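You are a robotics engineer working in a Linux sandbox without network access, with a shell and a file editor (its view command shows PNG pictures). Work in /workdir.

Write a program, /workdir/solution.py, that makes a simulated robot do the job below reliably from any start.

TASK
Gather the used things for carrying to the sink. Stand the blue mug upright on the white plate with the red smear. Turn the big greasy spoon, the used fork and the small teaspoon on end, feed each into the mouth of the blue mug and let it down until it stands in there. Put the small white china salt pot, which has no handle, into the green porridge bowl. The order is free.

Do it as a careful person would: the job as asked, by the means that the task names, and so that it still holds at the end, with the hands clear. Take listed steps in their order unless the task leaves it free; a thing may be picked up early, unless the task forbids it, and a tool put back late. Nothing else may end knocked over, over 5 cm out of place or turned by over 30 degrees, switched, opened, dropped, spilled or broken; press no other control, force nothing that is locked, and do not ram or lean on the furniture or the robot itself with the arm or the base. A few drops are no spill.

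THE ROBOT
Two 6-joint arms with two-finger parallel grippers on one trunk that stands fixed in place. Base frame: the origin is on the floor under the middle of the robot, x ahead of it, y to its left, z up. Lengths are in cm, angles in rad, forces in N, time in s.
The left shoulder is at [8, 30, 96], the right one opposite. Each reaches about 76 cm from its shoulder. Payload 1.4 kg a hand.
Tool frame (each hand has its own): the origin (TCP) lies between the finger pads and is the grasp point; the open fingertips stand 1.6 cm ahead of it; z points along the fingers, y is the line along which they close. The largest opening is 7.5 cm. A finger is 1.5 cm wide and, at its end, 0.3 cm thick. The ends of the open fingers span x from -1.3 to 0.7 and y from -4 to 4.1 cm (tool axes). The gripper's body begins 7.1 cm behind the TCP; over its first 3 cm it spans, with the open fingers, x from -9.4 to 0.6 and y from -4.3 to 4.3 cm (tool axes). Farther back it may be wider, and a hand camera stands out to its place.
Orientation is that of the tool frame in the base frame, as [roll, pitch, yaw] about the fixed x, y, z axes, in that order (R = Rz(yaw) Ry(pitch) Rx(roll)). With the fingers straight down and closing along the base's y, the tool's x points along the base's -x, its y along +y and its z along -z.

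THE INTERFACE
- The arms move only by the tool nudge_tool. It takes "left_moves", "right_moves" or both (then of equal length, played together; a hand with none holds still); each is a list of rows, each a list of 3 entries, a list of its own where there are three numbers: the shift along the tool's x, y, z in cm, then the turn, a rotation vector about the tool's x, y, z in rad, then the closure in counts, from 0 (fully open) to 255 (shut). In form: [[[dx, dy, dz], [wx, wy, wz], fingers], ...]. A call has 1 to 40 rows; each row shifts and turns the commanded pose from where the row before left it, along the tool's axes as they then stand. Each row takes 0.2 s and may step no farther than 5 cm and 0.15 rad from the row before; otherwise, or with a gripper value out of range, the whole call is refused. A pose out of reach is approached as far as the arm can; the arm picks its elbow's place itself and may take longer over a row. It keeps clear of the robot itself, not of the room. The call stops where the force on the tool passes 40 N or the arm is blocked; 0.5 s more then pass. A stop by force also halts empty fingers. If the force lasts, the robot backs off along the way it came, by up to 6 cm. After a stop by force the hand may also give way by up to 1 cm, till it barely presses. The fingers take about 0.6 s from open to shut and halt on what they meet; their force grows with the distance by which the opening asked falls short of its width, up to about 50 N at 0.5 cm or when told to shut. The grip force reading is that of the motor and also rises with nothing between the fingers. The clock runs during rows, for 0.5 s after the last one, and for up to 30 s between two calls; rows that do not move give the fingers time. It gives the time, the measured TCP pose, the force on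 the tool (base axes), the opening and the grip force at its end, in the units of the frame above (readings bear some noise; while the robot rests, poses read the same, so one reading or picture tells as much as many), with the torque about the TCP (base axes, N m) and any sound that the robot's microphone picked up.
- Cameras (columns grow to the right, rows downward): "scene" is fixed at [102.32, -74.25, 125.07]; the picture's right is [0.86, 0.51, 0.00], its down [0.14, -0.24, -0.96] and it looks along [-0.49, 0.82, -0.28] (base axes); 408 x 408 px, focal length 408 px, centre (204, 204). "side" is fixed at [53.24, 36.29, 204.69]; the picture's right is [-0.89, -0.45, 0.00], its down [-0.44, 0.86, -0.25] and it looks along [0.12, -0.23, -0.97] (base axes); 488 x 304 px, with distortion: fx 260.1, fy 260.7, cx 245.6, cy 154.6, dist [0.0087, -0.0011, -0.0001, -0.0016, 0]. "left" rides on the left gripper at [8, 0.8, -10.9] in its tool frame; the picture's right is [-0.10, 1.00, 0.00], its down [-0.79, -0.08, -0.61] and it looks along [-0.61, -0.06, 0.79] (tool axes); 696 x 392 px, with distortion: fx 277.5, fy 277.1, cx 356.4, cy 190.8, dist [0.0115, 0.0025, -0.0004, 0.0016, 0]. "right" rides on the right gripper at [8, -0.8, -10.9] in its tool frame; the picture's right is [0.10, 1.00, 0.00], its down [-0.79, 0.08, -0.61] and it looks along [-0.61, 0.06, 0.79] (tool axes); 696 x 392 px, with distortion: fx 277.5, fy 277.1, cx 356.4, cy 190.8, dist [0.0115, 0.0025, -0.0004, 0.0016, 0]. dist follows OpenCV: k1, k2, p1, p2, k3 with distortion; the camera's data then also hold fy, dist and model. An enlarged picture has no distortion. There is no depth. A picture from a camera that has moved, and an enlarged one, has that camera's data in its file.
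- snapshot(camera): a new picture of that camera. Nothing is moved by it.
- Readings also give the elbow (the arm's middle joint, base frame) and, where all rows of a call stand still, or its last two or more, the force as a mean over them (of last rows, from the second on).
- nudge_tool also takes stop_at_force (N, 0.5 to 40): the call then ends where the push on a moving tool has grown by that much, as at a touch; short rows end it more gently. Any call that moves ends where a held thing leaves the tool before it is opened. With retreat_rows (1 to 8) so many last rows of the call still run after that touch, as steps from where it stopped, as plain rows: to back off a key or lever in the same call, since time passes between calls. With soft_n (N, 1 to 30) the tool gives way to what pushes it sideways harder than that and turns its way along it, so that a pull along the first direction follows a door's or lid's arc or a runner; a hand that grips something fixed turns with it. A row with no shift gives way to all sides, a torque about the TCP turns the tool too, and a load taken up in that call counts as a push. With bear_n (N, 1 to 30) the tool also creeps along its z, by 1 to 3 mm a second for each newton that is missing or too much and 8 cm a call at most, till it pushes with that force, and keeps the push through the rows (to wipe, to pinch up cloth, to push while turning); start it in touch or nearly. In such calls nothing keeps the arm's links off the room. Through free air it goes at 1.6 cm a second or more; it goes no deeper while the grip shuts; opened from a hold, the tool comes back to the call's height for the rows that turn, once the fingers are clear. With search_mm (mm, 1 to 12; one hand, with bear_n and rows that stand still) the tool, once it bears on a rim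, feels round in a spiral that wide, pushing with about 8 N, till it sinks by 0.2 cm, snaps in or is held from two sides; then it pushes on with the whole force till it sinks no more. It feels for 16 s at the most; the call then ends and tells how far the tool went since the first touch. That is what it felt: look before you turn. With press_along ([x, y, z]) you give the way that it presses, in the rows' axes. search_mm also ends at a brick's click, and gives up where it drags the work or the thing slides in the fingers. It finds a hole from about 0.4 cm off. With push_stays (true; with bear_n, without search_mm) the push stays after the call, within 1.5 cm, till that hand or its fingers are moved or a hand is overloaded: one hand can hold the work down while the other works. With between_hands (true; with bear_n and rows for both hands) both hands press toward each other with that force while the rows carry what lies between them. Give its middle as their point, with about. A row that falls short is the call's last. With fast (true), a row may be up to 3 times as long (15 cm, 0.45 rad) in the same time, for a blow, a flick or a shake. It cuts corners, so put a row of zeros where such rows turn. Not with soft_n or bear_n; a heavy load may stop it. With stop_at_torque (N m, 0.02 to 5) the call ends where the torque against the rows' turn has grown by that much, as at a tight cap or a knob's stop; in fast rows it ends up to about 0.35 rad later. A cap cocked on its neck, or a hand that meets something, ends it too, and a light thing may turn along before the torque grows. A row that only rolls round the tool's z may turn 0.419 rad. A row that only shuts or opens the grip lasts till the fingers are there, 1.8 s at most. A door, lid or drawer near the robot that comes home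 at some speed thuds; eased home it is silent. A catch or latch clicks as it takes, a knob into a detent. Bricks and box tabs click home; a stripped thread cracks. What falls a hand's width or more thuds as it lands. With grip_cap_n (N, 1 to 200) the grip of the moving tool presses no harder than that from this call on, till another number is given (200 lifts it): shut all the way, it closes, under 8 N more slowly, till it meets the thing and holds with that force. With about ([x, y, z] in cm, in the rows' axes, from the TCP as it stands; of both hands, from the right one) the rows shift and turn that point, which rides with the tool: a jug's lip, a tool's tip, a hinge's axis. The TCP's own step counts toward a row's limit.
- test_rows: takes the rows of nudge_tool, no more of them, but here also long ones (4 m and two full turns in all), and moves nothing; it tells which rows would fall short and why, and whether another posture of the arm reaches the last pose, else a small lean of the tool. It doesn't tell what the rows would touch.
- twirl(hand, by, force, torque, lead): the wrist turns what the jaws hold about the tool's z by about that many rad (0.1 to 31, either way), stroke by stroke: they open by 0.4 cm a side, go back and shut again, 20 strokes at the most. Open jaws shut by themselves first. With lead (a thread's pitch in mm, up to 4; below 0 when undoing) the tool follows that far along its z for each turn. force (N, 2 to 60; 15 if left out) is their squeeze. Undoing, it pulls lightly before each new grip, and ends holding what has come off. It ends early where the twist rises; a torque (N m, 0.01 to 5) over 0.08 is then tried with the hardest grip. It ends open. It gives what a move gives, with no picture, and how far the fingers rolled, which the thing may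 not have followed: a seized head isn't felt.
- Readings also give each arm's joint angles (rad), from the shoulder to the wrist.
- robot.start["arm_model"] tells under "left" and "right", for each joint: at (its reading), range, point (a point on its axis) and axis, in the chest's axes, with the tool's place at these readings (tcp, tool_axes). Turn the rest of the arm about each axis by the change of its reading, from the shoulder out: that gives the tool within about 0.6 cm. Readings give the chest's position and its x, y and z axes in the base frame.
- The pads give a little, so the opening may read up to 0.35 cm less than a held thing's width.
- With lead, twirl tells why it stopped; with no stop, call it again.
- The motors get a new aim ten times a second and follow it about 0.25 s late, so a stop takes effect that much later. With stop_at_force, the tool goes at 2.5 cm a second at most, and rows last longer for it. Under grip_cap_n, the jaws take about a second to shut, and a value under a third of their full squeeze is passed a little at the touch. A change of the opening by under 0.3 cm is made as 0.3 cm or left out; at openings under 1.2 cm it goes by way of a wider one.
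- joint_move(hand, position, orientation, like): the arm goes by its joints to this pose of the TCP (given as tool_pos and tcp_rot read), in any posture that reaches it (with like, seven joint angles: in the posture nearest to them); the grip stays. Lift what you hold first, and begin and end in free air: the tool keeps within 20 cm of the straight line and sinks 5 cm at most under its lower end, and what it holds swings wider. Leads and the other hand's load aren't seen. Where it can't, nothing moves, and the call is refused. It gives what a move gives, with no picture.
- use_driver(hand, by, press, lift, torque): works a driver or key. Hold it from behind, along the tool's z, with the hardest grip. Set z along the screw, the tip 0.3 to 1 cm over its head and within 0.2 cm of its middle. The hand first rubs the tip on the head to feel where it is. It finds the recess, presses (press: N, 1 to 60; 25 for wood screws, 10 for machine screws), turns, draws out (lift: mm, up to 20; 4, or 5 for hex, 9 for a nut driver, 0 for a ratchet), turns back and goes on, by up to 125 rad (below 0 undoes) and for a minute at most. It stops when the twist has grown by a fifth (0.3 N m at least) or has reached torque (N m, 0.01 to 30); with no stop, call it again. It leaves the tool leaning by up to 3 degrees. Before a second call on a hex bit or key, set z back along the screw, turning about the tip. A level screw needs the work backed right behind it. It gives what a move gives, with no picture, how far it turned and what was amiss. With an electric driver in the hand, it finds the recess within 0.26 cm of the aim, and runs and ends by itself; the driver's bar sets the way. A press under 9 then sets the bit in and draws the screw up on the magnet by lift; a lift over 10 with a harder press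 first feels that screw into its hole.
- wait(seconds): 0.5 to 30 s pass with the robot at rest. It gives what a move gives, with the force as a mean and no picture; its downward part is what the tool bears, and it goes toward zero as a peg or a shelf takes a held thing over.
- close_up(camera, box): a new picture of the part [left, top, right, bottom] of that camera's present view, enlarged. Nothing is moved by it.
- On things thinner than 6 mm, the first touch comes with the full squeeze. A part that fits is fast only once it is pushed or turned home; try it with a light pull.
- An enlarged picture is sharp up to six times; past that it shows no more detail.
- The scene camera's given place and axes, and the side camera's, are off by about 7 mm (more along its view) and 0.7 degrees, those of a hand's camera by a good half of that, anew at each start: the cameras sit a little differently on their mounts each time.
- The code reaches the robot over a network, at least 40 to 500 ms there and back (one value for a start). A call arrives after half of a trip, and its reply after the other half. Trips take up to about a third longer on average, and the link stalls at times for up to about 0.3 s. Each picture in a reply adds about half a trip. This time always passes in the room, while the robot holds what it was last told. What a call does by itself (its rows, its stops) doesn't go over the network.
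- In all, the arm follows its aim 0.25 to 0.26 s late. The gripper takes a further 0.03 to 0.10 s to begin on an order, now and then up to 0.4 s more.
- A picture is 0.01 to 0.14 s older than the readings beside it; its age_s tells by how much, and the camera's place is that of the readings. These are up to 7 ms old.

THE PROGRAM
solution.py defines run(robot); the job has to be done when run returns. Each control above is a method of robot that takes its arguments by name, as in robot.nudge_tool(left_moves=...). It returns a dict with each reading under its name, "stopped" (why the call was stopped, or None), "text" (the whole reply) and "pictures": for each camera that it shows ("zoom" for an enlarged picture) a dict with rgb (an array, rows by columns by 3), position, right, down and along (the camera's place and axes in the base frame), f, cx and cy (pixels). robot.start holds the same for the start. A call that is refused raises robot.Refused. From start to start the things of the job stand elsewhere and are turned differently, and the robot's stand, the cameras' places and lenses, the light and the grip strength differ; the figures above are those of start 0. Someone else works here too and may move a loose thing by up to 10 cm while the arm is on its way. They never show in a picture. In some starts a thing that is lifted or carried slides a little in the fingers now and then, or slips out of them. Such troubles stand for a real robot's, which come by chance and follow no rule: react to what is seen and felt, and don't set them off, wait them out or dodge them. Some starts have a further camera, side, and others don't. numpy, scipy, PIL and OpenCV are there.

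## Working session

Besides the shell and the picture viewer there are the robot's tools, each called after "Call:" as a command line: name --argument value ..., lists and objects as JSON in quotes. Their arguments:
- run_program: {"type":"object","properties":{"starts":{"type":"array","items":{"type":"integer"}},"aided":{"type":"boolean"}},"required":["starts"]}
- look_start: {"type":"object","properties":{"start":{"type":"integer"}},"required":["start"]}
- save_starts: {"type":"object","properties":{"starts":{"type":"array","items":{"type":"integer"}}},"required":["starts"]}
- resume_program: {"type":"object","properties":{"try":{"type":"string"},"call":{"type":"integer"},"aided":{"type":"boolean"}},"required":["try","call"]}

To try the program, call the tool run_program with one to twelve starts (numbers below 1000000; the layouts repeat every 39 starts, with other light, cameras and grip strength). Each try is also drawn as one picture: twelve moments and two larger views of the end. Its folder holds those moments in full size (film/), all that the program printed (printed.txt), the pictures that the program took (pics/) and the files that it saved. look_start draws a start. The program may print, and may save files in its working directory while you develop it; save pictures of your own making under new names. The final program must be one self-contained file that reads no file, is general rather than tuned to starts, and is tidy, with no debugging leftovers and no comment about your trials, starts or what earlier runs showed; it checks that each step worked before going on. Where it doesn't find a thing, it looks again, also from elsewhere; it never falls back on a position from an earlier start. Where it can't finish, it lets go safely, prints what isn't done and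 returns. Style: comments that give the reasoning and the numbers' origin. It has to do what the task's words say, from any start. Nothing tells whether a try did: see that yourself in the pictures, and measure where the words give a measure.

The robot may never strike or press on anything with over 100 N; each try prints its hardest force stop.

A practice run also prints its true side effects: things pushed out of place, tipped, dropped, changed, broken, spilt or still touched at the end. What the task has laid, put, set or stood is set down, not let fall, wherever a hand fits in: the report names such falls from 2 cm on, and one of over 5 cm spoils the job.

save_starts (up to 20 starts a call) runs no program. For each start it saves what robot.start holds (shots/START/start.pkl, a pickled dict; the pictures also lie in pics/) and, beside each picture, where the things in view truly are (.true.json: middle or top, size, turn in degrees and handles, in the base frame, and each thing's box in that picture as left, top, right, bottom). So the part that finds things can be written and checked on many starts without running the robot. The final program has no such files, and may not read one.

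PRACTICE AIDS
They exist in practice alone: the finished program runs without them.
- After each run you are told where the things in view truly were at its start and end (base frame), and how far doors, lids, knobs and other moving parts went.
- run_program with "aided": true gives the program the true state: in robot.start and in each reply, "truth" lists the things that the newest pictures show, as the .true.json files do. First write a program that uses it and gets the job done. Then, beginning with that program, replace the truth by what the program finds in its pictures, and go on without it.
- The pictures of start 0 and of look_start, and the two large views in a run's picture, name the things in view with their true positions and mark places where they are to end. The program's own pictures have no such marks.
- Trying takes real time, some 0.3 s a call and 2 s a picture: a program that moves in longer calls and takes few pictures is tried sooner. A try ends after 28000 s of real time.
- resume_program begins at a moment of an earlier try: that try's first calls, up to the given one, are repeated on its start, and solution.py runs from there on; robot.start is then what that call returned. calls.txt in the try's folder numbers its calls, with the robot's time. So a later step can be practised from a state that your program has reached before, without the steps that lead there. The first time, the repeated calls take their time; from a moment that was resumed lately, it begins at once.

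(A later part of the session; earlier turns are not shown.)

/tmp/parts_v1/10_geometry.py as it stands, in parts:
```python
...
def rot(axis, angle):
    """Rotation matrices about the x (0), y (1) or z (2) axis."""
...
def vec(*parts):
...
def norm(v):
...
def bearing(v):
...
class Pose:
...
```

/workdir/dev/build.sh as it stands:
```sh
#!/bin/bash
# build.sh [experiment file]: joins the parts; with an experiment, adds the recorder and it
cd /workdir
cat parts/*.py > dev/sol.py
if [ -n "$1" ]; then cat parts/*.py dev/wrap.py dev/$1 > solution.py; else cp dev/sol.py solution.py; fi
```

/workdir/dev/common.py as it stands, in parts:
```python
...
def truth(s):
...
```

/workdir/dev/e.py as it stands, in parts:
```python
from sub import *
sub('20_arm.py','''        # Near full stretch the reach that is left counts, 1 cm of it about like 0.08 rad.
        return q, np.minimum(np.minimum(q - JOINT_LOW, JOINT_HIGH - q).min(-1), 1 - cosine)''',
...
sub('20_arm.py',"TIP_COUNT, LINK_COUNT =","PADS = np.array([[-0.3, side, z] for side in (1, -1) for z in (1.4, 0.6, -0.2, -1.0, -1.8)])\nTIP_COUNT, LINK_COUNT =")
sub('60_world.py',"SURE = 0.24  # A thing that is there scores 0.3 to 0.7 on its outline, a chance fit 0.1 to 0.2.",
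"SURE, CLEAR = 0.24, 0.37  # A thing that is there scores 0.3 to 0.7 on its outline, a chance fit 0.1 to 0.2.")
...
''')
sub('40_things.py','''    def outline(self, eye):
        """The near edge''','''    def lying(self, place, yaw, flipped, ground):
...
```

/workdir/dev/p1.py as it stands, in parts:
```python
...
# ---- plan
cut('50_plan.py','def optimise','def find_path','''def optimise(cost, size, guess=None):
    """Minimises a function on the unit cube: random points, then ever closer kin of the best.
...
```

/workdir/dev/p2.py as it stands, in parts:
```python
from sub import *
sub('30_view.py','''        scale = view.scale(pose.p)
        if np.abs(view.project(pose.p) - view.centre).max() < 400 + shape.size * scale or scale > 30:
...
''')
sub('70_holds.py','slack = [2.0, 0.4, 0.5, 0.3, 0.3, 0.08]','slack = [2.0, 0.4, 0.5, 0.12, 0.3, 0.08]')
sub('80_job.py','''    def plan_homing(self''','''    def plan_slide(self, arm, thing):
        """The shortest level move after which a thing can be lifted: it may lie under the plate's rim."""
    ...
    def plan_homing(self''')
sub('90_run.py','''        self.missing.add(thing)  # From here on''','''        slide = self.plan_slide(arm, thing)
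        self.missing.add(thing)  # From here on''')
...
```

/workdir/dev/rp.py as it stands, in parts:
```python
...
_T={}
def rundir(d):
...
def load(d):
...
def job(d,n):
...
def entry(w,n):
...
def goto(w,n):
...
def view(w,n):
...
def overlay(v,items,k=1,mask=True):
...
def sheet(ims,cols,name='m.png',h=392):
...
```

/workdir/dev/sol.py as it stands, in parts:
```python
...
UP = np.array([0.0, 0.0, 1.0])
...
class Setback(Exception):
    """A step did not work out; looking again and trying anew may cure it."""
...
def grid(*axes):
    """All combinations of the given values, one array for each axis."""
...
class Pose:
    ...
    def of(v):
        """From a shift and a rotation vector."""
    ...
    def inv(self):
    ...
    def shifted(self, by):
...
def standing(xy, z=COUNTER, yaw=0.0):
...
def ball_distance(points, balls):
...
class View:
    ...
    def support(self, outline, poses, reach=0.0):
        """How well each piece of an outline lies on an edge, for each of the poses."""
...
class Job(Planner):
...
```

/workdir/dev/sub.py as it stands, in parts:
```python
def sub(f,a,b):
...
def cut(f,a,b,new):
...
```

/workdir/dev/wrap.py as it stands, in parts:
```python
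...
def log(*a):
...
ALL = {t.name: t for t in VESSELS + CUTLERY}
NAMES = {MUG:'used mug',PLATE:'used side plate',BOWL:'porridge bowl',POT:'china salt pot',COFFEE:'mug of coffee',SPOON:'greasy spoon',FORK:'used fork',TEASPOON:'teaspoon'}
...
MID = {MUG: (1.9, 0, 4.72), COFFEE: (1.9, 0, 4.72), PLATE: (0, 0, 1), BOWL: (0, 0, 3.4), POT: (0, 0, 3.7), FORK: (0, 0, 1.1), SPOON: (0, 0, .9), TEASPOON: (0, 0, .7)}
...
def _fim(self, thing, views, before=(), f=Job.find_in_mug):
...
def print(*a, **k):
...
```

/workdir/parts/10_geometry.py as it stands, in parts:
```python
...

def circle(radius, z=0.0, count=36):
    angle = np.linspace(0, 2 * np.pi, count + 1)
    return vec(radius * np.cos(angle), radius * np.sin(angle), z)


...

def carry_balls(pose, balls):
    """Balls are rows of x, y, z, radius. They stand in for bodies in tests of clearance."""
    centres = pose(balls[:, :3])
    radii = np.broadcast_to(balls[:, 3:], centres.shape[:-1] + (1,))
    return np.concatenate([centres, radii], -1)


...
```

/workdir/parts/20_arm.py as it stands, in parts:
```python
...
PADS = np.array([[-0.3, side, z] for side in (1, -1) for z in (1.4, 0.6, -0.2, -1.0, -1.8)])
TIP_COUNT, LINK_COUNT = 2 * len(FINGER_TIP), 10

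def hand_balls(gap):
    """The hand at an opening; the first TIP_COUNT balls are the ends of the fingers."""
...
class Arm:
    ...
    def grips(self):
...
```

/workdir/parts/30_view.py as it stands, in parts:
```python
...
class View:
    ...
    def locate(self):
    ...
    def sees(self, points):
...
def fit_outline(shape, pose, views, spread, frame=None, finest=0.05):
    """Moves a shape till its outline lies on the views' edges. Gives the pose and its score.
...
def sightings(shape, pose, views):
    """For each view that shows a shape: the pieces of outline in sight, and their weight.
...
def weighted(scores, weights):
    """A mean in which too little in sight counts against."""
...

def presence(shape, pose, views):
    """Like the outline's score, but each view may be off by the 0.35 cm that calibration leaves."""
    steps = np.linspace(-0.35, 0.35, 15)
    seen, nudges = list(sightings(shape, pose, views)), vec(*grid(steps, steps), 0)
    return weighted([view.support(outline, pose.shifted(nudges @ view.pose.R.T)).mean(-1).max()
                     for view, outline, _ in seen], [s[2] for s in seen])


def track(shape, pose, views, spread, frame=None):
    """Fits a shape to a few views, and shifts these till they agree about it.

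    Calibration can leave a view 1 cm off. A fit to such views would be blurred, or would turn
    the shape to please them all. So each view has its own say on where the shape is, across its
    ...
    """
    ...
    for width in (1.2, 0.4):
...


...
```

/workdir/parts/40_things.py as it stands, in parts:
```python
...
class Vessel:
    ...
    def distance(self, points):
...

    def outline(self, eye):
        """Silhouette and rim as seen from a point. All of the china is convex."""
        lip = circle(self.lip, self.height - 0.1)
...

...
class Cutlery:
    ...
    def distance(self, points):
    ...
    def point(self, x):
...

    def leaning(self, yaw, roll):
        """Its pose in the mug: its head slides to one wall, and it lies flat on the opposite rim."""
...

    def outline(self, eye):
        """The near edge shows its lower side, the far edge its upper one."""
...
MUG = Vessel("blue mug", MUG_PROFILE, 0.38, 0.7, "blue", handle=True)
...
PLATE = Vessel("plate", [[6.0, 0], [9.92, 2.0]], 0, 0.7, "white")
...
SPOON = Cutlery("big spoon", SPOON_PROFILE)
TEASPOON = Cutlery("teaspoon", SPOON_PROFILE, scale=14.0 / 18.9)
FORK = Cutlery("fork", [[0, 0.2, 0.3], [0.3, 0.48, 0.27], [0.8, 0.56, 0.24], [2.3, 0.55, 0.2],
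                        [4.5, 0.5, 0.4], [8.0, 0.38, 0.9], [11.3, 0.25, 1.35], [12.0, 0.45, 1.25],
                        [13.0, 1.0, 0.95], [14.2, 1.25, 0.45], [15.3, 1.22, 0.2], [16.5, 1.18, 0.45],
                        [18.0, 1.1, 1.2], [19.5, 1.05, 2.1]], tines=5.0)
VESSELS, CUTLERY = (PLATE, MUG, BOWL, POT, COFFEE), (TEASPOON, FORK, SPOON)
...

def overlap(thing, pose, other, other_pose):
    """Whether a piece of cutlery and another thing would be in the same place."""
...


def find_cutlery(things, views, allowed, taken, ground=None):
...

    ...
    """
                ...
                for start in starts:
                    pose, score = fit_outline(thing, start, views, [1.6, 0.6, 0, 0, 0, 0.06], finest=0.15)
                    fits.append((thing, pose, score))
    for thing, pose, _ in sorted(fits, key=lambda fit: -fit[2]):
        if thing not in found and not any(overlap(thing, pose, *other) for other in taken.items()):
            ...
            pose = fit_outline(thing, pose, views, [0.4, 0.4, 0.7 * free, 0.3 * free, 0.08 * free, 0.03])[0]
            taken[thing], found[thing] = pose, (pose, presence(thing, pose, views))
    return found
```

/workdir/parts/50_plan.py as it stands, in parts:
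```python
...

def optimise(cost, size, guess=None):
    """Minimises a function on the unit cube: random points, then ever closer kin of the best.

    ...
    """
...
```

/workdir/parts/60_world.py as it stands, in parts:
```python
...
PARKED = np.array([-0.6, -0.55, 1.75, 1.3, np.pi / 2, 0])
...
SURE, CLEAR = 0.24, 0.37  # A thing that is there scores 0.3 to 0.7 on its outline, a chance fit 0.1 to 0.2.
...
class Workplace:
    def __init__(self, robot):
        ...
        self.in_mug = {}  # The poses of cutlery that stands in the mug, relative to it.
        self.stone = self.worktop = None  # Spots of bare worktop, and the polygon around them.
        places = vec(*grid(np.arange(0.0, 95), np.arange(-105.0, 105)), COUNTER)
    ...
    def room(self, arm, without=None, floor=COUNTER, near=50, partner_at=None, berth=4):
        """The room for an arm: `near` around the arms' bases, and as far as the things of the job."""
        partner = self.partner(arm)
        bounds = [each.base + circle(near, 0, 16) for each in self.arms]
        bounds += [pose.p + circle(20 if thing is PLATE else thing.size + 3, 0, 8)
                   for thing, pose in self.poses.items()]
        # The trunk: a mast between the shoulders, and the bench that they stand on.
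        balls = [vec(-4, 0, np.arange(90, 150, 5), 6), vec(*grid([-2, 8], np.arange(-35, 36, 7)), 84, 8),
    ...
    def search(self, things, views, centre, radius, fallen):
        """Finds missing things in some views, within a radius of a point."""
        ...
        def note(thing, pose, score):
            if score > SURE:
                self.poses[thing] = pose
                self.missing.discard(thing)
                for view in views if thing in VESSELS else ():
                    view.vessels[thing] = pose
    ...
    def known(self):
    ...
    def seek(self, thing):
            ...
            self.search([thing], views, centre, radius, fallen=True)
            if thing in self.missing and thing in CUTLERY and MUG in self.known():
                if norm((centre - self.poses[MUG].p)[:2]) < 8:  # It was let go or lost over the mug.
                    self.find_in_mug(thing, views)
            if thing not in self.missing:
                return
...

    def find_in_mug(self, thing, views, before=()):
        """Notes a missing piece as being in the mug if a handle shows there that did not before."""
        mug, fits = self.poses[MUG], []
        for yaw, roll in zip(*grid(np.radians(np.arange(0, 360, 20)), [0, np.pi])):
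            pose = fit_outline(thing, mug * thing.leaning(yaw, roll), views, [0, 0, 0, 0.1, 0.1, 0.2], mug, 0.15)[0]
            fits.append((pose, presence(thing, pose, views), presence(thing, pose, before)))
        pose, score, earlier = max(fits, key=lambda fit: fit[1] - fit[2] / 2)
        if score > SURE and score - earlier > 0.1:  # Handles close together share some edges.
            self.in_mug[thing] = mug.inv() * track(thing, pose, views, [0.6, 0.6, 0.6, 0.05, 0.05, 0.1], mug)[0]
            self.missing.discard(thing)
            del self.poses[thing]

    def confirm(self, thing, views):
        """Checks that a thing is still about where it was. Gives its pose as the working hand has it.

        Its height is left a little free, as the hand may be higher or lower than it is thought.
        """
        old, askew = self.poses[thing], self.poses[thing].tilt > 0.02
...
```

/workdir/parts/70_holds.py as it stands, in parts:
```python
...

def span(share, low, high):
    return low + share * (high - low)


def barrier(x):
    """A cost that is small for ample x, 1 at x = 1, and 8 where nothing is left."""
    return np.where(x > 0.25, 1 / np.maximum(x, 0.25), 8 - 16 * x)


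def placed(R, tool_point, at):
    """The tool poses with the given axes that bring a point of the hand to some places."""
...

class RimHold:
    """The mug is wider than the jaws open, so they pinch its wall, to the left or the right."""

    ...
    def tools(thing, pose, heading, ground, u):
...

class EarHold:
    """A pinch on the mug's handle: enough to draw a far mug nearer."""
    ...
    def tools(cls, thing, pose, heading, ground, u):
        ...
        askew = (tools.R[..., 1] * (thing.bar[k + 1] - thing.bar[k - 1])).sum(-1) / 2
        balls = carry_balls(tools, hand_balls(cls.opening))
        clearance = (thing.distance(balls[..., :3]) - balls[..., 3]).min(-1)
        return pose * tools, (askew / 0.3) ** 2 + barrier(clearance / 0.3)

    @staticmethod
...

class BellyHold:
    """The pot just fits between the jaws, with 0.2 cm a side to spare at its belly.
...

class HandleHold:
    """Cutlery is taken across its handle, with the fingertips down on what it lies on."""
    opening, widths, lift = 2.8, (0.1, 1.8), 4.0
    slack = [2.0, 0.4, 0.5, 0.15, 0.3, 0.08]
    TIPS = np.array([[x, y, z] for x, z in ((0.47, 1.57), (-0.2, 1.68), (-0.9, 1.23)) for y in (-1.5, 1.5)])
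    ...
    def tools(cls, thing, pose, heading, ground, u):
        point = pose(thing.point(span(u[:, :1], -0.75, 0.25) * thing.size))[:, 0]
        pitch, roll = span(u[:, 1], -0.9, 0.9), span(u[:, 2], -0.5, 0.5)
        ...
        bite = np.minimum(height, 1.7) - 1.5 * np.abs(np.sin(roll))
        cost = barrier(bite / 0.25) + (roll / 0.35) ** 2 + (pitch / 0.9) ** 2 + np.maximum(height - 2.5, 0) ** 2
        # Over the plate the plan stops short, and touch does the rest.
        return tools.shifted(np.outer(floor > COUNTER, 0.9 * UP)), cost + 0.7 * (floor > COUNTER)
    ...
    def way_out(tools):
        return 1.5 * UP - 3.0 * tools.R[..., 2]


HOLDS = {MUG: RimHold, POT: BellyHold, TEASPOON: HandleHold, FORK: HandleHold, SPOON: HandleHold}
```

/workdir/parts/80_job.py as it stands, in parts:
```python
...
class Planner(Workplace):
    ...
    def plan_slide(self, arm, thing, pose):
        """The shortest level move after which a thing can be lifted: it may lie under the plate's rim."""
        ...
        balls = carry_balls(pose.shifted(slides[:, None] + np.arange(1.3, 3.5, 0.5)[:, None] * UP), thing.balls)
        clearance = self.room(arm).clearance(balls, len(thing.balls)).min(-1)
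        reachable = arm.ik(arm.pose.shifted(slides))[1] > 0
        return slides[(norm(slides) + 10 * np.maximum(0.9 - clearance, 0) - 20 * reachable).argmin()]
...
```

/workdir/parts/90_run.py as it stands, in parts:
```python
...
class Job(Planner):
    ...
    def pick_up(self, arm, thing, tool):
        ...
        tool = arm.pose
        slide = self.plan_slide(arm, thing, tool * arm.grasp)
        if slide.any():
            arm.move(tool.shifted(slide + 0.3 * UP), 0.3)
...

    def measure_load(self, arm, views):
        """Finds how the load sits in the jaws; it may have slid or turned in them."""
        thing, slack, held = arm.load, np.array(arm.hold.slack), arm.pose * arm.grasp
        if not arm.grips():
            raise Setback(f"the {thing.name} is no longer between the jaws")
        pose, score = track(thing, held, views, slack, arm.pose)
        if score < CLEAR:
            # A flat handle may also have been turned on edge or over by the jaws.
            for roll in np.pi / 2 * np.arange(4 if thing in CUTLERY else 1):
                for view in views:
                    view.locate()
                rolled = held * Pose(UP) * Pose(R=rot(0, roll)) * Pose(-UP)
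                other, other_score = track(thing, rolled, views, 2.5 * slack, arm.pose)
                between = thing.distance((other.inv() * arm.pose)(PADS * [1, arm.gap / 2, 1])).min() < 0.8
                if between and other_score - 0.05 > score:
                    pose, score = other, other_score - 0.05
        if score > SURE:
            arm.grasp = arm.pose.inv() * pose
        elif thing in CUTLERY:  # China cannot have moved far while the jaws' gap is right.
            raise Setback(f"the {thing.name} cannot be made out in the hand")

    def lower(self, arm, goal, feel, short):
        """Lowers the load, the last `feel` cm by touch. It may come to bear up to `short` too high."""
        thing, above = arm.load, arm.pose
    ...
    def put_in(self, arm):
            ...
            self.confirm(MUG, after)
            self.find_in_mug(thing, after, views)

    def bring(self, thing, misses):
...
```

View /workdir/dev/m.png

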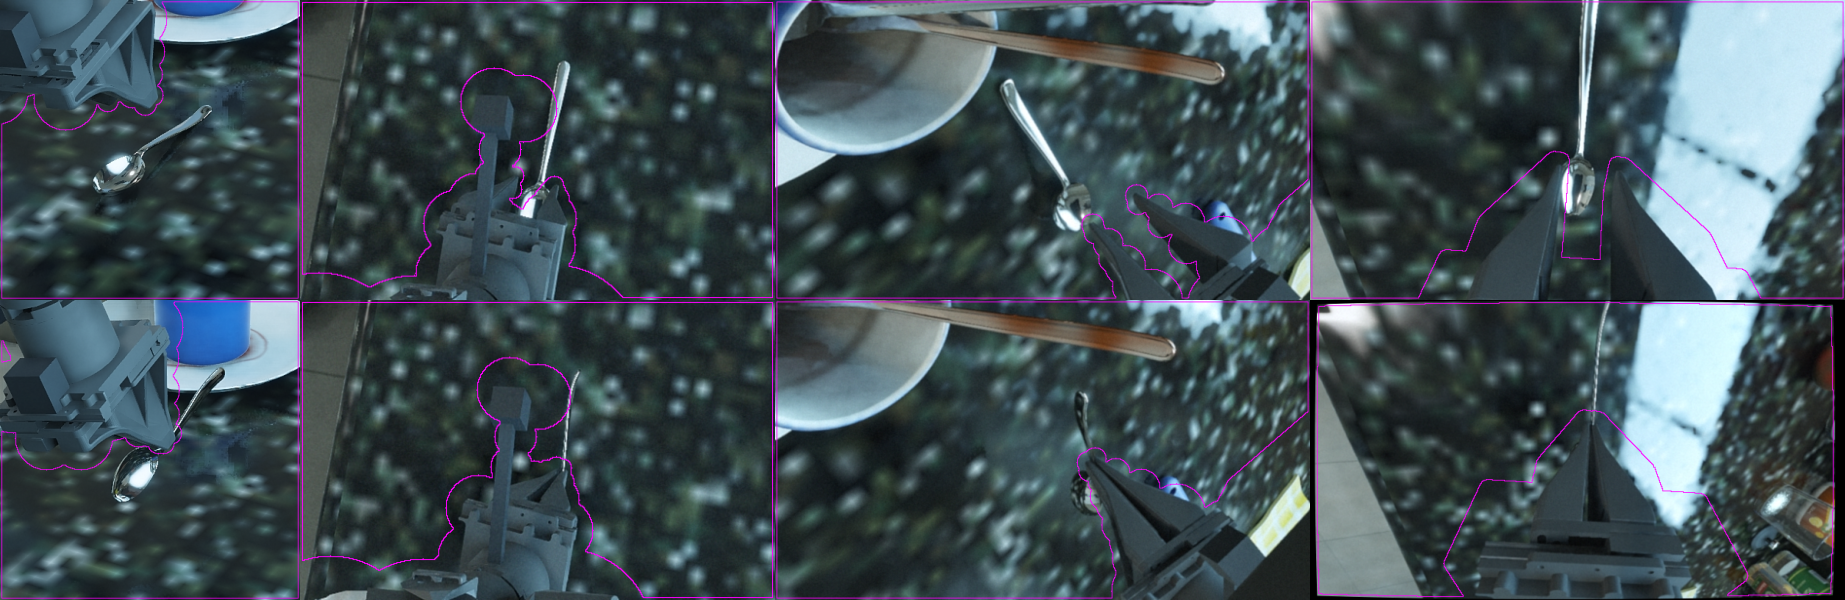

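```bash
cd /workdir && cat > dev/t2.py <<'EOF'
exec(open('/workdir/dev/rp.py').read())
ims=[]
for d,n in (('014_start0',326),('014_start38',239),('014_start10',279)):
    w=job(d,n); ims+=[overlay(view(w,k),[]) for k in range(n-3,n+1)]
sheet(ims,4,h=300)
EOF
python3 dev/t2.py
```

```text
(no output)
```

View /workdir/dev/m.png

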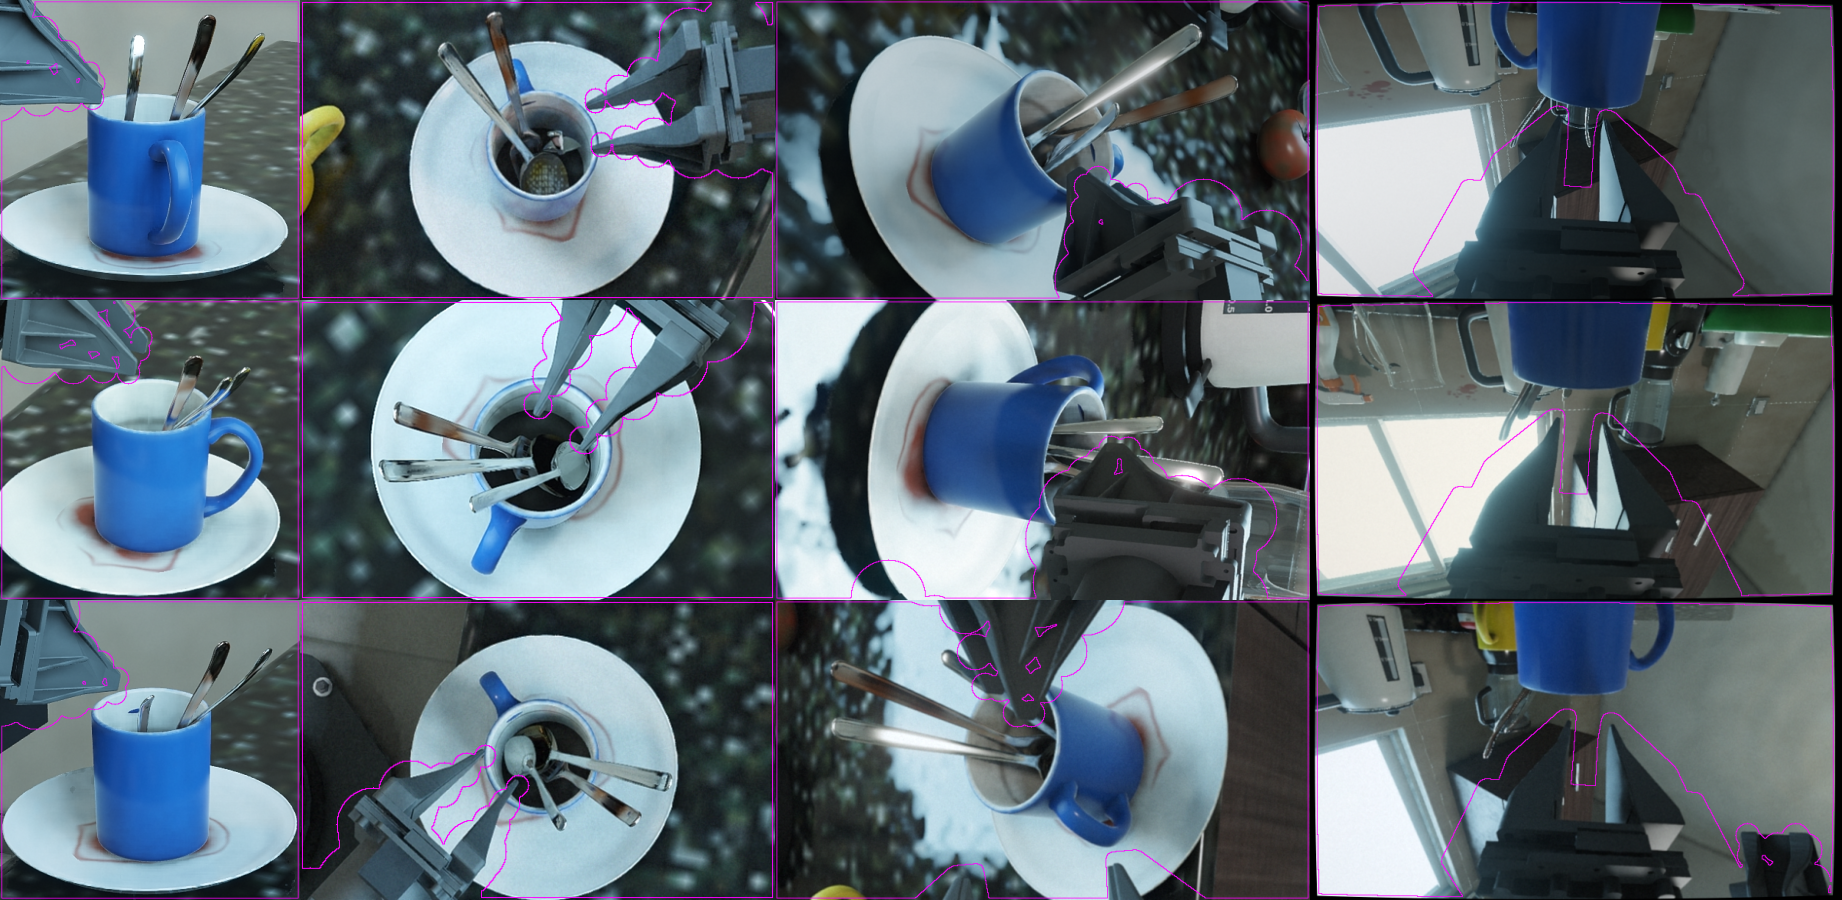

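```bash
cd /workdir && cp -r parts bak/parts_c && python3 - <<'EOF'
import sys; sys.path.insert(0,'dev')
from sub import *
# helpers move up
cut('70_holds.py','def span(share','class RimHold','')
sub('10_geometry.py','''def circle(radius''','''def span(share, low, high):
    return low + share * (high - low)


def circle(radius''')
sub('10_geometry.py','''def carry_balls(''','''def placed(R, point, at):
    """The poses with the given axes that bring a point of a body to some places."""
    return Pose(at - (R @ np.asarray(point, float)[..., None])[..., 0], R)


def carry_balls(''')
sub('50_plan.py','''def optimise(''','''def barrier(x):
    """A cost that is small for ample x, 1 at x = 1, and 8 where nothing is left."""
    return np.where(x > 0.25, 1 / np.maximum(x, 0.25), 8 - 16 * x)


def optimise(''')
cut('40_things.py','    def leaning(','    def outline(self, eye):\n        """The near edge','''    def stood(self, u):
        """Poses in the mug, for points of the unit cube: head on its floor, handle in its mouth."""
        foot = vec(*span(u[:, :2], -2.4, 2.4).T, MUG.floor)
        down = foot - vec(*span(u[:, 2:4], -3.4, 3.4).T, MUG.height)
        R = rot(2, bearing(down)) @ rot(1, np.arctan2(-down[:, 2], norm(down[:, :2])))
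        return placed(R @ rot(0, span(u[:, 4], -4, 4)), [self.size, 0, 0.8], foot)

''')
cut('60_world.py','    def find_in_mug(','    def confirm(','''    def find_in_mug(self, thing, views, before=()):
        """Notes a missing piece as being in the mug if a handle shows there that did not before."""
        mug, handle = self.poses[MUG], thing.edges[thing.edges[:, 0, 0] < thing.size - MUG.height]

        def loss(u):
            poses = mug * thing.stood(u)
            now, then = ([view.support(handle, poses, 0.15).mean(-1) for view in group] for group in (views, before))
            return (sum(then) - sum(now)) / len(views)

        cost, u = optimise(loss, 5)
        if -cost > SURE / 2:  # The hand hides some views, and handles close together share edges.
            self.in_mug[thing] = thing.stood(u[None])[0]
            self.missing.discard(thing)
            del self.poses[thing]
        return -cost

''')
EOF
dev/build.sh exp7.py
cat > dev/t_lean.py <<'EOF'
exec(open('/workdir/dev/rp.py').read())
import re
ims=[]
fim=_fim.__defaults__[1]
def group(w,k):
    vs=[]
    while entry(w,k)[0] not in('close_up','snapshot'): k-=1
    while entry(w,k)[0] in('close_up','snapshot'): vs.append(k); k-=1
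    return vs[::-1],k
for d in sys.argv[1:]:
    L=open(rundir(d)+'/log.txt').read().split('\n')
    prev=None
    for l in L:
        m=re.match(r' *(\d+)-(\d+) lower\((\w+) \[[^]]*\] 7.00',l)
        if m:
            n=int(m.group(2)); w=job(d,n); k=n+1; 
            while entry(w,k)[0] not in('close_up','snapshot'): k+=1
            ks,_=group(w,k+3); kb,_=group(w,int(m.group(1)))
            goto(w,ks[-1]); 
            t=[x for x in (FORK,SPOON,TEASPOON) if x not in w.in_mug][0]
            for side in (1,0):
                use=lambda ks:[v for v in [view(w,k) for k in ks] if v.source.name!=m.group(3) and (side or v.source.name!='side')]
                vs,vb=use(ks),use(kb)
                w.poses[t]=Pose(); w.missing.add(t); w.in_mug.pop(t,None)
                t0=time.time(); g=fim(w,t,vs,vb); goto(w,ks[-1]); dt=time.time()-t0
                tr=w.truth[NAMES[t]]
                e=(w.poses[MUG]*w.in_mug[t])(np.array([MID[t]]))[0]-tr['centre'] if t in w.in_mug else ''
                if side and t is TEASPOON and t in w.in_mug: ims+=[overlay(v,[(t,w.poses[MUG]*w.in_mug[t],(255,0,0))]) for v in vs]
                w.poses[t]=Pose(); w.in_mug.pop(t,None)
                g2=fim(w,t,[v for v in vb if v.source in w.cameras],[v for v in prev if side or v.source.name!='side']) if prev else 0
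                print(d,n,t.name[:4],'gain %.2f'%g,e,'decoy %.2f'%g2,'%.1fs'%dt,end=' | ',flush=True)
            print(); prev=[v for v in [view(w,k) for k in ks] if v.source in w.cameras]
    _T.clear()
sheet(ims[:18],6,h=250)
EOF
python3 dev/t_lean.py 014_start0 014_start38 014_start10 012_start50 012_start41 012_start61
```

```text
014_start0 203 fork gain 0.59 [ 0.01 -0.11  0.36] decoy 0.00 0.9s | 014_start0 203 fork gain 0.65 [-2.05 -0.37 -0.01] decoy 0.00 0.5s | 
014_start0 248 big  gain 0.59 [-0.54 -0.72 -0.34] decoy 0.62 0.7s | 014_start0 248 big  gain 0.71 [-1.3  -1.75  0.45] decoy 0.42 0.6s | 
014_start0 320 teas gain 0.52 [-0.3   0.41  0.01] decoy 0.57 0.6s | 014_start0 320 teas gain 0.70 [-0.    0.11  0.18] decoy 0.71 0.4s | 
014_start38 163 fork gain 0.59 [-0.4  -0.72  0.77] decoy 0.00 0.7s | 014_start38 163 fork gain 0.53 [-0.9  -0.72  0.38] decoy 0.00 0.5s | 
014_start38 197 big  gain 0.48 [-0.23 -0.92  0.18] decoy 0.58 0.7s | 014_start38 197 big  gain 0.46 [-1.06  0.01 -0.28] decoy 0.42 0.5s | 
014_start38 233 teas gain 0.68 [-0.62 -0.09 -0.29] decoy 0.71 0.6s | 014_start38 233 teas gain 0.84 [-1.02  0.04 -0.44] decoy 0.52 0.4s | 
014_start10 156 fork gain 0.76 [ 0.92 -0.53  0.57] decoy 0.00 0.8s | 014_start10 156 fork gain 0.81 [ 0.94 -0.47  0.55] decoy 0.00 0.5s | 
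014_start10 192 big  gain 0.55 [ 0.86 -0.34 -0.07] decoy 0.64 0.7s | 014_start10 192 big  gain 0.55 [ 0.87 -0.37 -0.11] decoy 0.27 0.5s | 
014_start10 273 teas gain 0.55 [ 0.98 -0.38 -0.16] decoy 0.47 0.5s | 014_start10 273 teas gain 0.61 [ 0.42  0.01 -0.11] decoy 0.51 0.4s | 
```

```bash
cd /workdir && python3 - <<'EOF'
import sys; sys.path.insert(0,'dev')
from sub import *
sub('60_world.py','''        if -cost > SURE / 2:  # The hand hides some views, and handles close together share edges.
''','''        if -cost > CLEAR:
''')
sub('60_world.py','''        return -cost

''','''
''')
sub('60_world.py','''            if thing in self.missing and thing in CUTLERY and MUG in self.known():
                if norm((centre - self.poses[MUG].p)[:2]) < 8:  # It was let go or lost over the mug.
                    self.find_in_mug(thing, views)
''','''            if radius > 12 and thing in self.missing and thing in CUTLERY and MUG in self.known():
                mug = self.poses[MUG]
                if norm((centre - mug.p)[:2]) < 8:  # It left the hand over the mug, and lies nowhere around.
                    self.find_in_mug(thing, [view for view in views if view.sees(mug(MUG.hull)).mean() > 0.8])
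''')
sub('60_world.py','(sum(then) - sum(now)) / len(views)','np.zeros(len(u)) + (sum(then) - sum(now)) / max(len(views), 1)')
sub('90_run.py','''            self.find_in_mug(thing, after, views)
''','''            self.find_in_mug(thing, *([view for view in group if view.source is not arm] for group in (after, views)))
''')
# bounds
sub('60_world.py','''        bounds = [each.base + circle(near, 0, 16) for each in self.arms]
        bounds += [pose.p + circle(20 if thing is PLATE else thing.size + 3, 0, 8)
                   for thing, pose in self.poses.items()]
''','''        bounds = [each.base + circle(near, 0, 16) for each in self.arms] + self.extent
''')
sub('60_world.py','''        self.stone = self.worktop = None''','''        self.extent = []  # Points around the places where things of the job were found.
        self.stone = self.worktop = None''')
sub('60_world.py','''            if score > SURE:
                self.poses[thing] = pose
                self.missing.discard(thing)
''','''            if score > (SURE if thing in VESSELS else CLEAR):
                self.poses[thing] = pose
                self.missing.discard(thing)
                self.extent.append(pose.p + circle(20 if thing is PLATE else thing.size + 3, 0, 8))
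''')
sub('90_run.py','''        slide = self.plan_slide(arm, thing, tool * arm.grasp)
''','''        slide = self.plan_slide(arm, thing, tool * arm.grasp) if thing in CUTLERY else np.zeros(3)
''')
sub('80_job.py','''        clearance = self.room(arm).clearance(balls, len(thing.balls)).min(-1)
''','''        room = self.room(arm, near=100, partner_at=[PARKED])
        clearance = room.clearance(balls, len(thing.balls)).min(-1)
''')
# part-wise score
cut('30_view.py','def presence(','def track(','''def best_supports(shape, pose, views):
    """Outline, support and weight by view. Each may be off by the 0.35 cm that calibration leaves."""
    steps = np.linspace(-0.35, 0.35, 15)
    nudges = vec(*grid(steps, steps), 0)
    for view, outline, weight in sightings(shape, pose, views):
        support = view.support(outline, pose.shifted(nudges @ view.pose.R.T))
        yield outline, support[support.mean(-1).argmax()], weight


def presence(shape, pose, views):
    """How clearly the views show a shape at a pose."""
    seen = list(best_supports(shape, pose, views))
    return weighted([support.mean() for _, support, _ in seen], [weight for _, _, weight in seen])


''')
sub('40_things.py','''def overlap(thing''','''def likeness(thing, pose, views):
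    """Like presence, but both sides of head and handle have to show, which no plain edge achieves."""
    total, share = np.zeros((2, 4))
    for outline, support, weight in best_supports(thing, pose, views):
        x, y, _ = outline.mean(1).T
        part = 2 * (x > 0.28 * thing.size) + (y > 0)
        total += weight * np.bincount(part, support, 4) / len(part)
        share += weight * np.bincount(part, minlength=4) / len(part)
    return np.exp(np.log(np.maximum(total / np.maximum(share, 0.05), 0.02)).mean())


def overlap(thing''')
sub('40_things.py','''                    pose, score = fit_outline(thing, start, views, [1.6, 0.6, 0, 0, 0, 0.06], finest=0.15)
                    fits.append((thing, pose, score))
''','''                    pose = fit_outline(thing, start, views, [1.6, 0.6, 0, 0, 0, 0.06], finest=0.15)[0]
                    fits.append((thing, pose, likeness(thing, pose, views)))
''')
sub('40_things.py','(pose, presence(thing, pose, views))\n    return found','(pose, likeness(thing, pose, views))\n    return found')
# holds
sub('70_holds.py','''class RimHold:
''','''class Hold:
    @staticmethod
    def seats(thing, grasp, gap):
        """The frame in which the thing may have slipped, and the likely ways for it to sit."""
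        return Pose(), [grasp]

    @classmethod
    def spare(cls, tools, distance):
        """The room between the open hand and whatever a function gives the distance from."""
        balls = carry_balls(tools, hand_balls(cls.opening))
        return (distance(balls[..., :3]) - balls[..., 3]).min(-1)


class RimHold(Hold):
''')
sub('70_holds.py','class EarHold:','class EarHold(Hold):')
sub('70_holds.py','class BellyHold:','class BellyHold(Hold):')
sub('70_holds.py','class HandleHold:','class HandleHold(Hold):')
sub('70_holds.py','''        balls = carry_balls(tools, hand_balls(cls.opening))
        clearance = (thing.distance(balls[..., :3]) - balls[..., 3]).min(-1)
        return pose * tools, (askew / 0.3) ** 2 + barrier(clearance / 0.3)
''','''        return pose * tools, (askew / 0.3) ** 2 + barrier(cls.spare(tools, thing.distance) / 0.3)
''')
sub('70_holds.py','''        balls = carry_balls(tools, hand_balls(cls.opening))
        clearance = (ball_distance(balls[..., :3], thing.balls[-len(thing.bar):]) - balls[..., 3]).min(-1)
        return pose * tools, 0.5 + barrier(clearance / 0.5)
''','''        spare = cls.spare(tools, lambda points: ball_distance(points, thing.balls[-len(thing.bar):]))
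        return pose * tools, 0.5 + barrier(spare / 0.5)
''')
sub('70_holds.py','slack = [2.0, 0.4, 0.5, 0.15, 0.3, 0.08]','slack = [1.6, 0.3, 0.6, 0.25, 0.3, 0.06]')
sub('70_holds.py','span(u[:, :1], -0.75, 0.25)','span(u[:, :1], -0.75, 0.1)')
sub('70_holds.py','''        cost = barrier(bite / 0.25) + (roll / 0.35) ** 2 + (pitch / 0.9) ** 2 + np.maximum(height - 2.5, 0) ** 2
''','''        cost = barrier(bite / 0.25) + (pitch / 0.9) ** 2 + np.maximum(height - 2.5, 0) ** 2
        # From a roll of about 0.3 rad on, they tip the handle over. And the head is too wide for them.
        head = thing.balls[thing.balls[:, 0] > 0.35 * thing.size][::3]
        cost += (roll / 0.22) ** 2 + barrier(cls.spare(pose.inv() * tools, lambda at: ball_distance(at, head)) / 0.3)
''')
sub('70_holds.py','''        return 1.5 * UP - 3.0 * tools.R[..., 2]
''','''        return 1.5 * UP - 3.0 * tools.R[..., 2]

    @staticmethod
    def seats(thing, grasp, gap):
        """A gap as small as the handle's thickness means that it has tipped over, either way."""
        x = grasp.inv()(np.array([[-0.3, 0, 0.8]]))[0, 0]
        rise = (thing.point(x + 1) - thing.point(x - 1))[2] / 2
        grip = Pose(thing.point(x), rot(1, -np.arctan(rise)))
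        held = grasp * grip
        frame = Pose(held.p * [1, 0, 1], rot(1, -np.arctan2(held.R[2, 0], held.R[0, 0])))
        if gap > thing.THICKNESS + 0.1:
            return frame, [grasp.shifted(frame.p - held.p)]
        return frame, [frame * Pose(R=rot(0, way * np.pi / 2)) * grip.inv() for way in (1, -1)]
''')
cut('90_run.py','    def measure_load(','    def lower(','''    def measure_load(self, arm, views):
        """Finds how the load sits in the jaws; it may have slid or turned in them."""
        thing, tool, fits = arm.load, arm.pose, []
        if not arm.grips():
            raise Setback(f"the {thing.name} is no longer between the jaws")
        frame, guesses = arm.hold.seats(thing, arm.grasp, arm.gap)
        for guess in guesses:
            for widen in (1, 2.5):
                for view in views:
                    view.locate()
                pose, score = track(thing, tool * guess, views, widen * np.array(arm.hold.slack), tool * frame)
                fits.append((score - 0.02 * (widen - 1), pose, [view.pose for view in views]))
                if score > CLEAR + 0.05:
                    break
        score, pose, places = max(fits, key=lambda fit: fit[0])
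        for view, place in zip(views, places):
            view.pose = place
        if score > SURE:
            arm.grasp = tool.inv() * pose
        elif thing in CUTLERY:  # China cannot have moved far while the jaws' gap is right.
            raise Setback(f"the {thing.name} cannot be made out in the hand")

''')
cut('20_arm.py','PADS = ','TIP_COUNT','')
EOF
dev/build.sh exp7.py; cat dev/t_track.py; grep -n "PADS" parts/*
```

```text
from rp import *
import re,copy
QUIET[0]=1
SL={POT:[0.8,0.3,0.8,0.03,0.1,0.03],MUG:RimHold.slack}
def groups(d):
    L=open(rundir(d)+'/log.txt').read().split('\n'); S,tape=load(d); out=[]; first=None
    for i,l in enumerate(L):
        m=re.search(r'(\d+)-\d+ measure_load\((\w+).*grasp p\[(.*?)\] r\[(.*?)\] gap (\S+)',l)
        if m:
            th=[t for t in ALL.values() if 'presence '+t.name in L[i-1]][0]
            n=int(m[1]); ns=[n]
            while tape[ns[0]-2][0] in('snapshot','close_up'): ns.insert(0,ns[0]-1)
            g=Pose.of(np.r_[[float(x) for x in m[3].split()],np.radians([float(x) for x in m[4].split()])])
            out.append((th,m[2],ns,g,float(m[5])))
    return out
def centred(th,g):
    if th is POT: return g(np.array([[0,0,4.]]))[0]
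    if th is MUG: return g(np.array([[0,0,8.]]))[0]
    pts=g(th.point(np.linspace(-th.size,th.size,200))); k=np.abs(pts[:,0]+.2).argmin(); return np.r_[np.linspace(-th.size,th.size,200)[k],pts[k,1:]]
if __name__=='__main__':
  for d in sys.argv[1:]:
    print(d)
    for th,an,ns,g,gap in groups(d):
        w=job(d,ns[0]); a=w.arms[an=='right']; w.poses.pop(th,0); goto(w,ns[0]); a.load,a.grasp=th,g
        vs=[view(w,n) for n in ns]
        for v in vs: v.doubt=0.15 if v.source is a else 0.5
        sl=np.array(SL.get(th,HandleHold.slack)); t=time.time()
        start=a.pose*Pose.of(RANDOM.uniform(-.5,.5,6)*sl)*g
        old=[v.pose for v in vs]
        dp,ds=track(th,(a.pose*g).shifted([3.5,-3.5,2.5]),vs,sl,a.pose)
        for v,o in zip(vs,old): v.pose=o
        t=time.time(); p,s=track(th,start,vs,sl,a.pose); g2=a.pose.inv()*p
        print('%-9s %3d old %s new %s turn %4.1f t%3.0f/%3s s %.2f decoy %.2f'%(th.name,ns[-1],centred(th,g),centred(th,g2),np.degrees(norm((g.inv()*g2).turn())),np.degrees(p.tilt),w.truth[NAMES[th]].get('tilt'),s,ds),' '.join('%s%.1f'%(v.source.name[:2],norm(v.pose.p-o.p)) for v,o in zip(vs,old)),'%.1fs'%(time.time()-t),flush=True)
```

```bash
cd /workdir && sed -i 's/thing.THICKNESS + 0.1:/thing.THICKNESS + 0.05:/' parts/70_holds.py && dev/build.sh exp7.py && cat > dev/t_track.py <<'EOF'
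from rp import *
import re
QUIET[0]=1
def events(d):
    L=open(rundir(d)+'/log.txt').read().split('\n'); S,tape=load(d); seen=None
    for i,l in enumerate(L):
        m=re.search(r'presence (.*?) \[(\S+) (\S+) (\S+) y(\S+) t(\S+)\]',l)
        if m: last=m
        m=re.search(r'(\d+)-(\d+) take_hold\((\w+) (.*?) \w+Hold',l)
        if m: yield 'take',ALL[m[4]],m[3],int(m[2]),standing([float(last[2]),float(last[3])],float(last[4]),np.radians(float(last[5])))
        m=re.search(r'(\d+)-\d+ measure_load\((\w+).*grasp p\[(.*?)\] r\[(.*?)\] gap (\S+)',l)
        if m:
            n=int(m[1]); ns=[n]
            while tape[ns[0]-2][0] in('snapshot','close_up'): ns.insert(0,ns[0]-1)
            yield 'measure',None,m[2],ns,Pose.of(np.r_[[float(x) for x in m[3].split()],np.radians([float(x) for x in m[4].split()])])
ML=Job.measure_load
for d in sys.argv[2:]:
    print(d)
    for what,th_,an,ns,g in events(d):
        if what=='take':
            th=th_; w=job(d,ns); a=w.arms[an=='right']; goto(w,ns); w.poses.pop(th,0); a.load,a.hold,a.grasp=th,HOLDS[th],a.pose.inv()*g; continue
        if th not in CUTLERY: continue
        vs=[view(w,n) for n in ns]; vs=[v for v in vs if int(sys.argv[1]) or v.source.name!='side']
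        for v in vs: v.doubt=0.15 if v.source is a else 0.5
        t=time.time()
        try: w.measure_load(a,vs)
        except Setback as e: print(e)
        p=a.pose*a.grasp; o=a.pose*g; tr=w.truth[NAMES[th]]
        print('%-9s %3d gap %.2f old %s t%3.0f new %s t%3.0f true t%3s s %.2f/%.2f'%(th.name,ns[-1],a.gap,o(np.array([MID[th]]))[0]-tr['centre'],np.degrees(o.tilt),p(np.array([MID[th]]))[0]-tr['centre'],np.degrees(p.tilt),tr.get('tilt'),presence(th,p,vs),likeness(th,p,vs)),'%.1fs'%(time.time()-t),flush=True)
EOF
cd dev; (python3 t_track.py 0 014_start0 014_start38 014_start10 > o1.txt 2>&1 &); python3 t_track.py 1 014_start0 014_start38 014_start10; sleep 5; cat o1.txt
```

```text
014_start0
fork      193 gap 0.78 old [-0.12 -0.34 -0.08] t 12 new [ 0.01 -0.29 -0.6 ] t 23 true t  0 s 0.61/0.60 0.7s
fork      199 gap 0.78 old [ 0.14 -0.15  0.07] t 93 new [ 0.18 -0.21 -0.01] t 93 true t 88 s 0.58/0.56 0.9s
big spoon 226 gap 0.17 old [-0.22 -0.42  0.13] t 76 new [-0.06 -0.18 -0.1 ] t 53 true t 60 s 0.45/0.41 1.9s
big spoon 234 gap 0.15 old [-0.01  0.02 -0.12] t 99 new [ 0.41 -0.29 -0.15] t 94 true t 94 s 0.40/0.40 3.0s
big spoon 241 gap 0.15 old [ 0.05 -0.24 -0.  ] t 96 new [-0.06 -0.45 -0.27] t 93 true t 95 s 0.42/0.36 2.3s
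teaspoon  274 gap 0.53 old [ 0.22 -0.05  0.15] t  2 new [ 0.22 -0.28 -0.2 ] t 12 true t 14 s 0.54/0.52 0.6s
teaspoon  305 gap 0.69 old [-0.14 -0.56 -0.36] t  7 new [-0.07 -0.38 -0.26] t 12 true t 18 s 0.43/0.38 0.7s
teaspoon  311 gap 0.69 old [-0.03 -0.07 -0.1 ] t 84 new [ 0.07  0.   -0.16] t 84 true t 85 s 0.45/0.42 1.6s
014_start38
fork      146 gap 0.68 old [-0.45  0.17 -0.08] t  4 new [-0.42  0.3  -0.22] t  7 true t  1 s 0.45/0.44 1.0s
fork      153 gap 0.20 old [-0.55 -0.58 -0.01] t 99 new [-0.52 -0.59 -0.05] t 99 true t 94 s 0.56/0.56 2.7s
fork      159 gap 0.20 old [-0.57 -0.14  0.11] t 96 new [-0.48 -0.24  0.01] t 97 true t 94 s 0.52/0.52 2.5s
big spoon 185 gap 0.94 old [-0.44 -0.46  0.04] t 10 new [-0.66 -0.16 -0.29] t  2 true t  1 s 0.50/0.51 0.7s
big spoon 192 gap 0.94 old [-0.26 -0.62 -0.02] t 83 new [-0.24 -0.49 -0.02] t 81 true t 83 s 0.44/0.42 0.6s
teaspoon  222 gap 0.72 old [-0.52  0.17 -0.46] t  4 new [-0.51  0.2  -0.4 ] t  5 true t  4 s 0.51/0.50 0.7s
teaspoon  228 gap 0.72 old [-0.32 -0.24 -0.13] t 77 new [-0.27 -0.18 -0.74] t 77 true t 78 s 0.54/0.50 0.8s
014_start10
fork      145 gap 0.75 old [ 0.69 -0.14 -0.16] t  6 new [ 0.62 -0.07 -0.07] t  6 true t  1 s 0.53/0.52 1.1s
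fork      151 gap 0.75 old [ 0.95 -0.26 -0.05] t 87 new [ 0.73 -0.27 -0.2 ] t 87 true t 84 s 0.45/0.45 1.1s
big spoon 180 gap 0.95 old [ 0.38 -0.27 -0.68] t 13 new [ 0.41 -0.22 -0.87] t 13 true t  4 s 0.54/0.52 0.8s
big spoon 187 gap 0.95 old [ 0.41 -0.27  0.49] t 80 new [ 0.6  -0.19  0.13] t 80 true t 81 s 0.44/0.40 0.8s
teaspoon  219 gap 0.17 old [ 0.37 -0.41  0.17] t 78 new [ 0.45 -0.03 -0.09] t 71 true t 74 s 0.48/0.36 1.8s
teaspoon  250 gap 0.15 old [ 0.62 -1.29  0.37] t 92 new [ 0.25 -0.06 -0.17] t 84 true t 78 s 0.54/0.55 1.8s
teaspoon  263 gap 0.15 old [ 0.39 -0.5  -0.19] t104 new [ 0.52 -0.16 -0.21] t100 true t 98 s 0.40/0.40 2.3s
teaspoon  268 gap 0.15 old [ 0.71 -0.15 -0.58] t100 new [ 0.78 -0.23 -0.21] t101 true t 99 s 0.46/0.44 1.8s
014_start0
fork      193 gap 0.78 old [-0.12 -0.34 -0.08] t 12 new [-0.06 -0.3  -0.4 ] t 28 true t  0 s 0.66/0.66 0.6s
fork      199 gap 0.78 old [ 0.14 -0.15  0.07] t 93 new [ 0.23 -0.29 -0.08] t 92 true t 88 s 0.56/0.56 0.8s
big spoon 226 gap 0.17 old [-0.22 -0.42  0.13] t 76 new [-0.05 -0.29 -0.27] t 55 true t 60 s 0.51/0.49 1.4s
big spoon 234 gap 0.15 old [-0.01  0.02 -0.12] t 99 new [ 0.69 -0.44 -0.52] t 94 true t 94 s 0.41/0.40 2.4s
big spoon 241 gap 0.15 old [ 0.05 -0.24 -0.  ] t 96 new [ 0.33 -0.33 -0.27] t 95 true t 95 s 0.43/0.36 1.9s
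teaspoon  274 gap 0.53 old [ 0.22 -0.05  0.15] t  2 new [ 0.29 -0.07 -0.06] t  6 true t 14 s 0.56/0.55 0.5s
teaspoon  305 gap 0.69 old [-0.14 -0.56 -0.36] t  7 new [-0.14 -0.1   0.  ] t  5 true t 18 s 0.44/0.40 0.6s
teaspoon  311 gap 0.69 old [-0.03 -0.07 -0.1 ] t 84 new [0.21 0.   0.01] t 86 true t 85 s 0.48/0.42 0.7s
014_start38
fork      146 gap 0.68 old [-0.45  0.17 -0.08] t  4 new [-0.52  0.1   0.1 ] t  7 true t  1 s 0.41/0.39 1.8s
fork      153 gap 0.20 old [-0.55 -0.58 -0.01] t 99 new [-0.28 -0.78 -0.31] t101 true t 94 s 0.58/0.59 2.1s
fork      159 gap 0.20 old [-0.57 -0.14  0.11] t 96 new [-0.62 -0.26 -0.32] t 96 true t 94 s 0.53/0.52 1.9s
big spoon 185 gap 0.94 old [-0.44 -0.46  0.04] t 10 new [-0.57 -0.12 -0.35] t  3 true t  1 s 0.40/0.39 1.1s
big spoon 192 gap 0.94 old [-0.26 -0.62 -0.02] t 83 new [-0.39 -0.65 -0.3 ] t 80 true t 83 s 0.44/0.43 0.5s
teaspoon  222 gap 0.72 old [-0.52  0.17 -0.46] t  4 new [-0.64 -0.03  0.21] t  7 true t  4 s 0.46/0.41 0.4s
teaspoon  228 gap 0.72 old [-0.32 -0.24 -0.13] t 77 new [-0.75 -0.05  0.32] t 77 true t 78 s 0.49/0.44 0.6s
014_start10
fork      145 gap 0.75 old [ 0.69 -0.14 -0.16] t  6 new [ 0.72  0.02 -0.29] t  5 true t  1 s 0.52/0.51 0.9s
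fork      151 gap 0.75 old [ 0.95 -0.26 -0.05] t 87 new [ 0.46 -0.14  0.34] t 88 true t 84 s 0.57/0.57 0.9s
big spoon 180 gap 0.95 old [ 0.38 -0.27 -0.68] t 13 new [ 0.23 -0.19 -0.09] t 15 true t  4 s 0.52/0.50 0.6s
big spoon 187 gap 0.95 old [ 0.41 -0.27  0.49] t 80 new [ 0.6  -0.2   0.27] t 81 true t 81 s 0.45/0.40 0.6s
teaspoon  219 gap 0.17 old [ 0.37 -0.41  0.17] t 78 new [ 0.43 -0.33  0.04] t 71 true t 74 s 0.49/0.38 1.4s
teaspoon  250 gap 0.15 old [ 0.62 -1.29  0.37] t 92 new [ 0.57 -0.91 -0.12] t 85 true t 78 s 0.55/0.55 1.4s
teaspoon  263 gap 0.15 old [ 0.39 -0.5  -0.19] t104 new [ 0.56 -0.14 -0.6 ] t 99 true t 98 s 0.42/0.37 1.7s
teaspoon  268 gap 0.15 old [ 0.71 -0.15 -0.58] t100 new [ 0.69 -0.21 -0.14] t102 true t 99 s 0.46/0.46 1.7s
```

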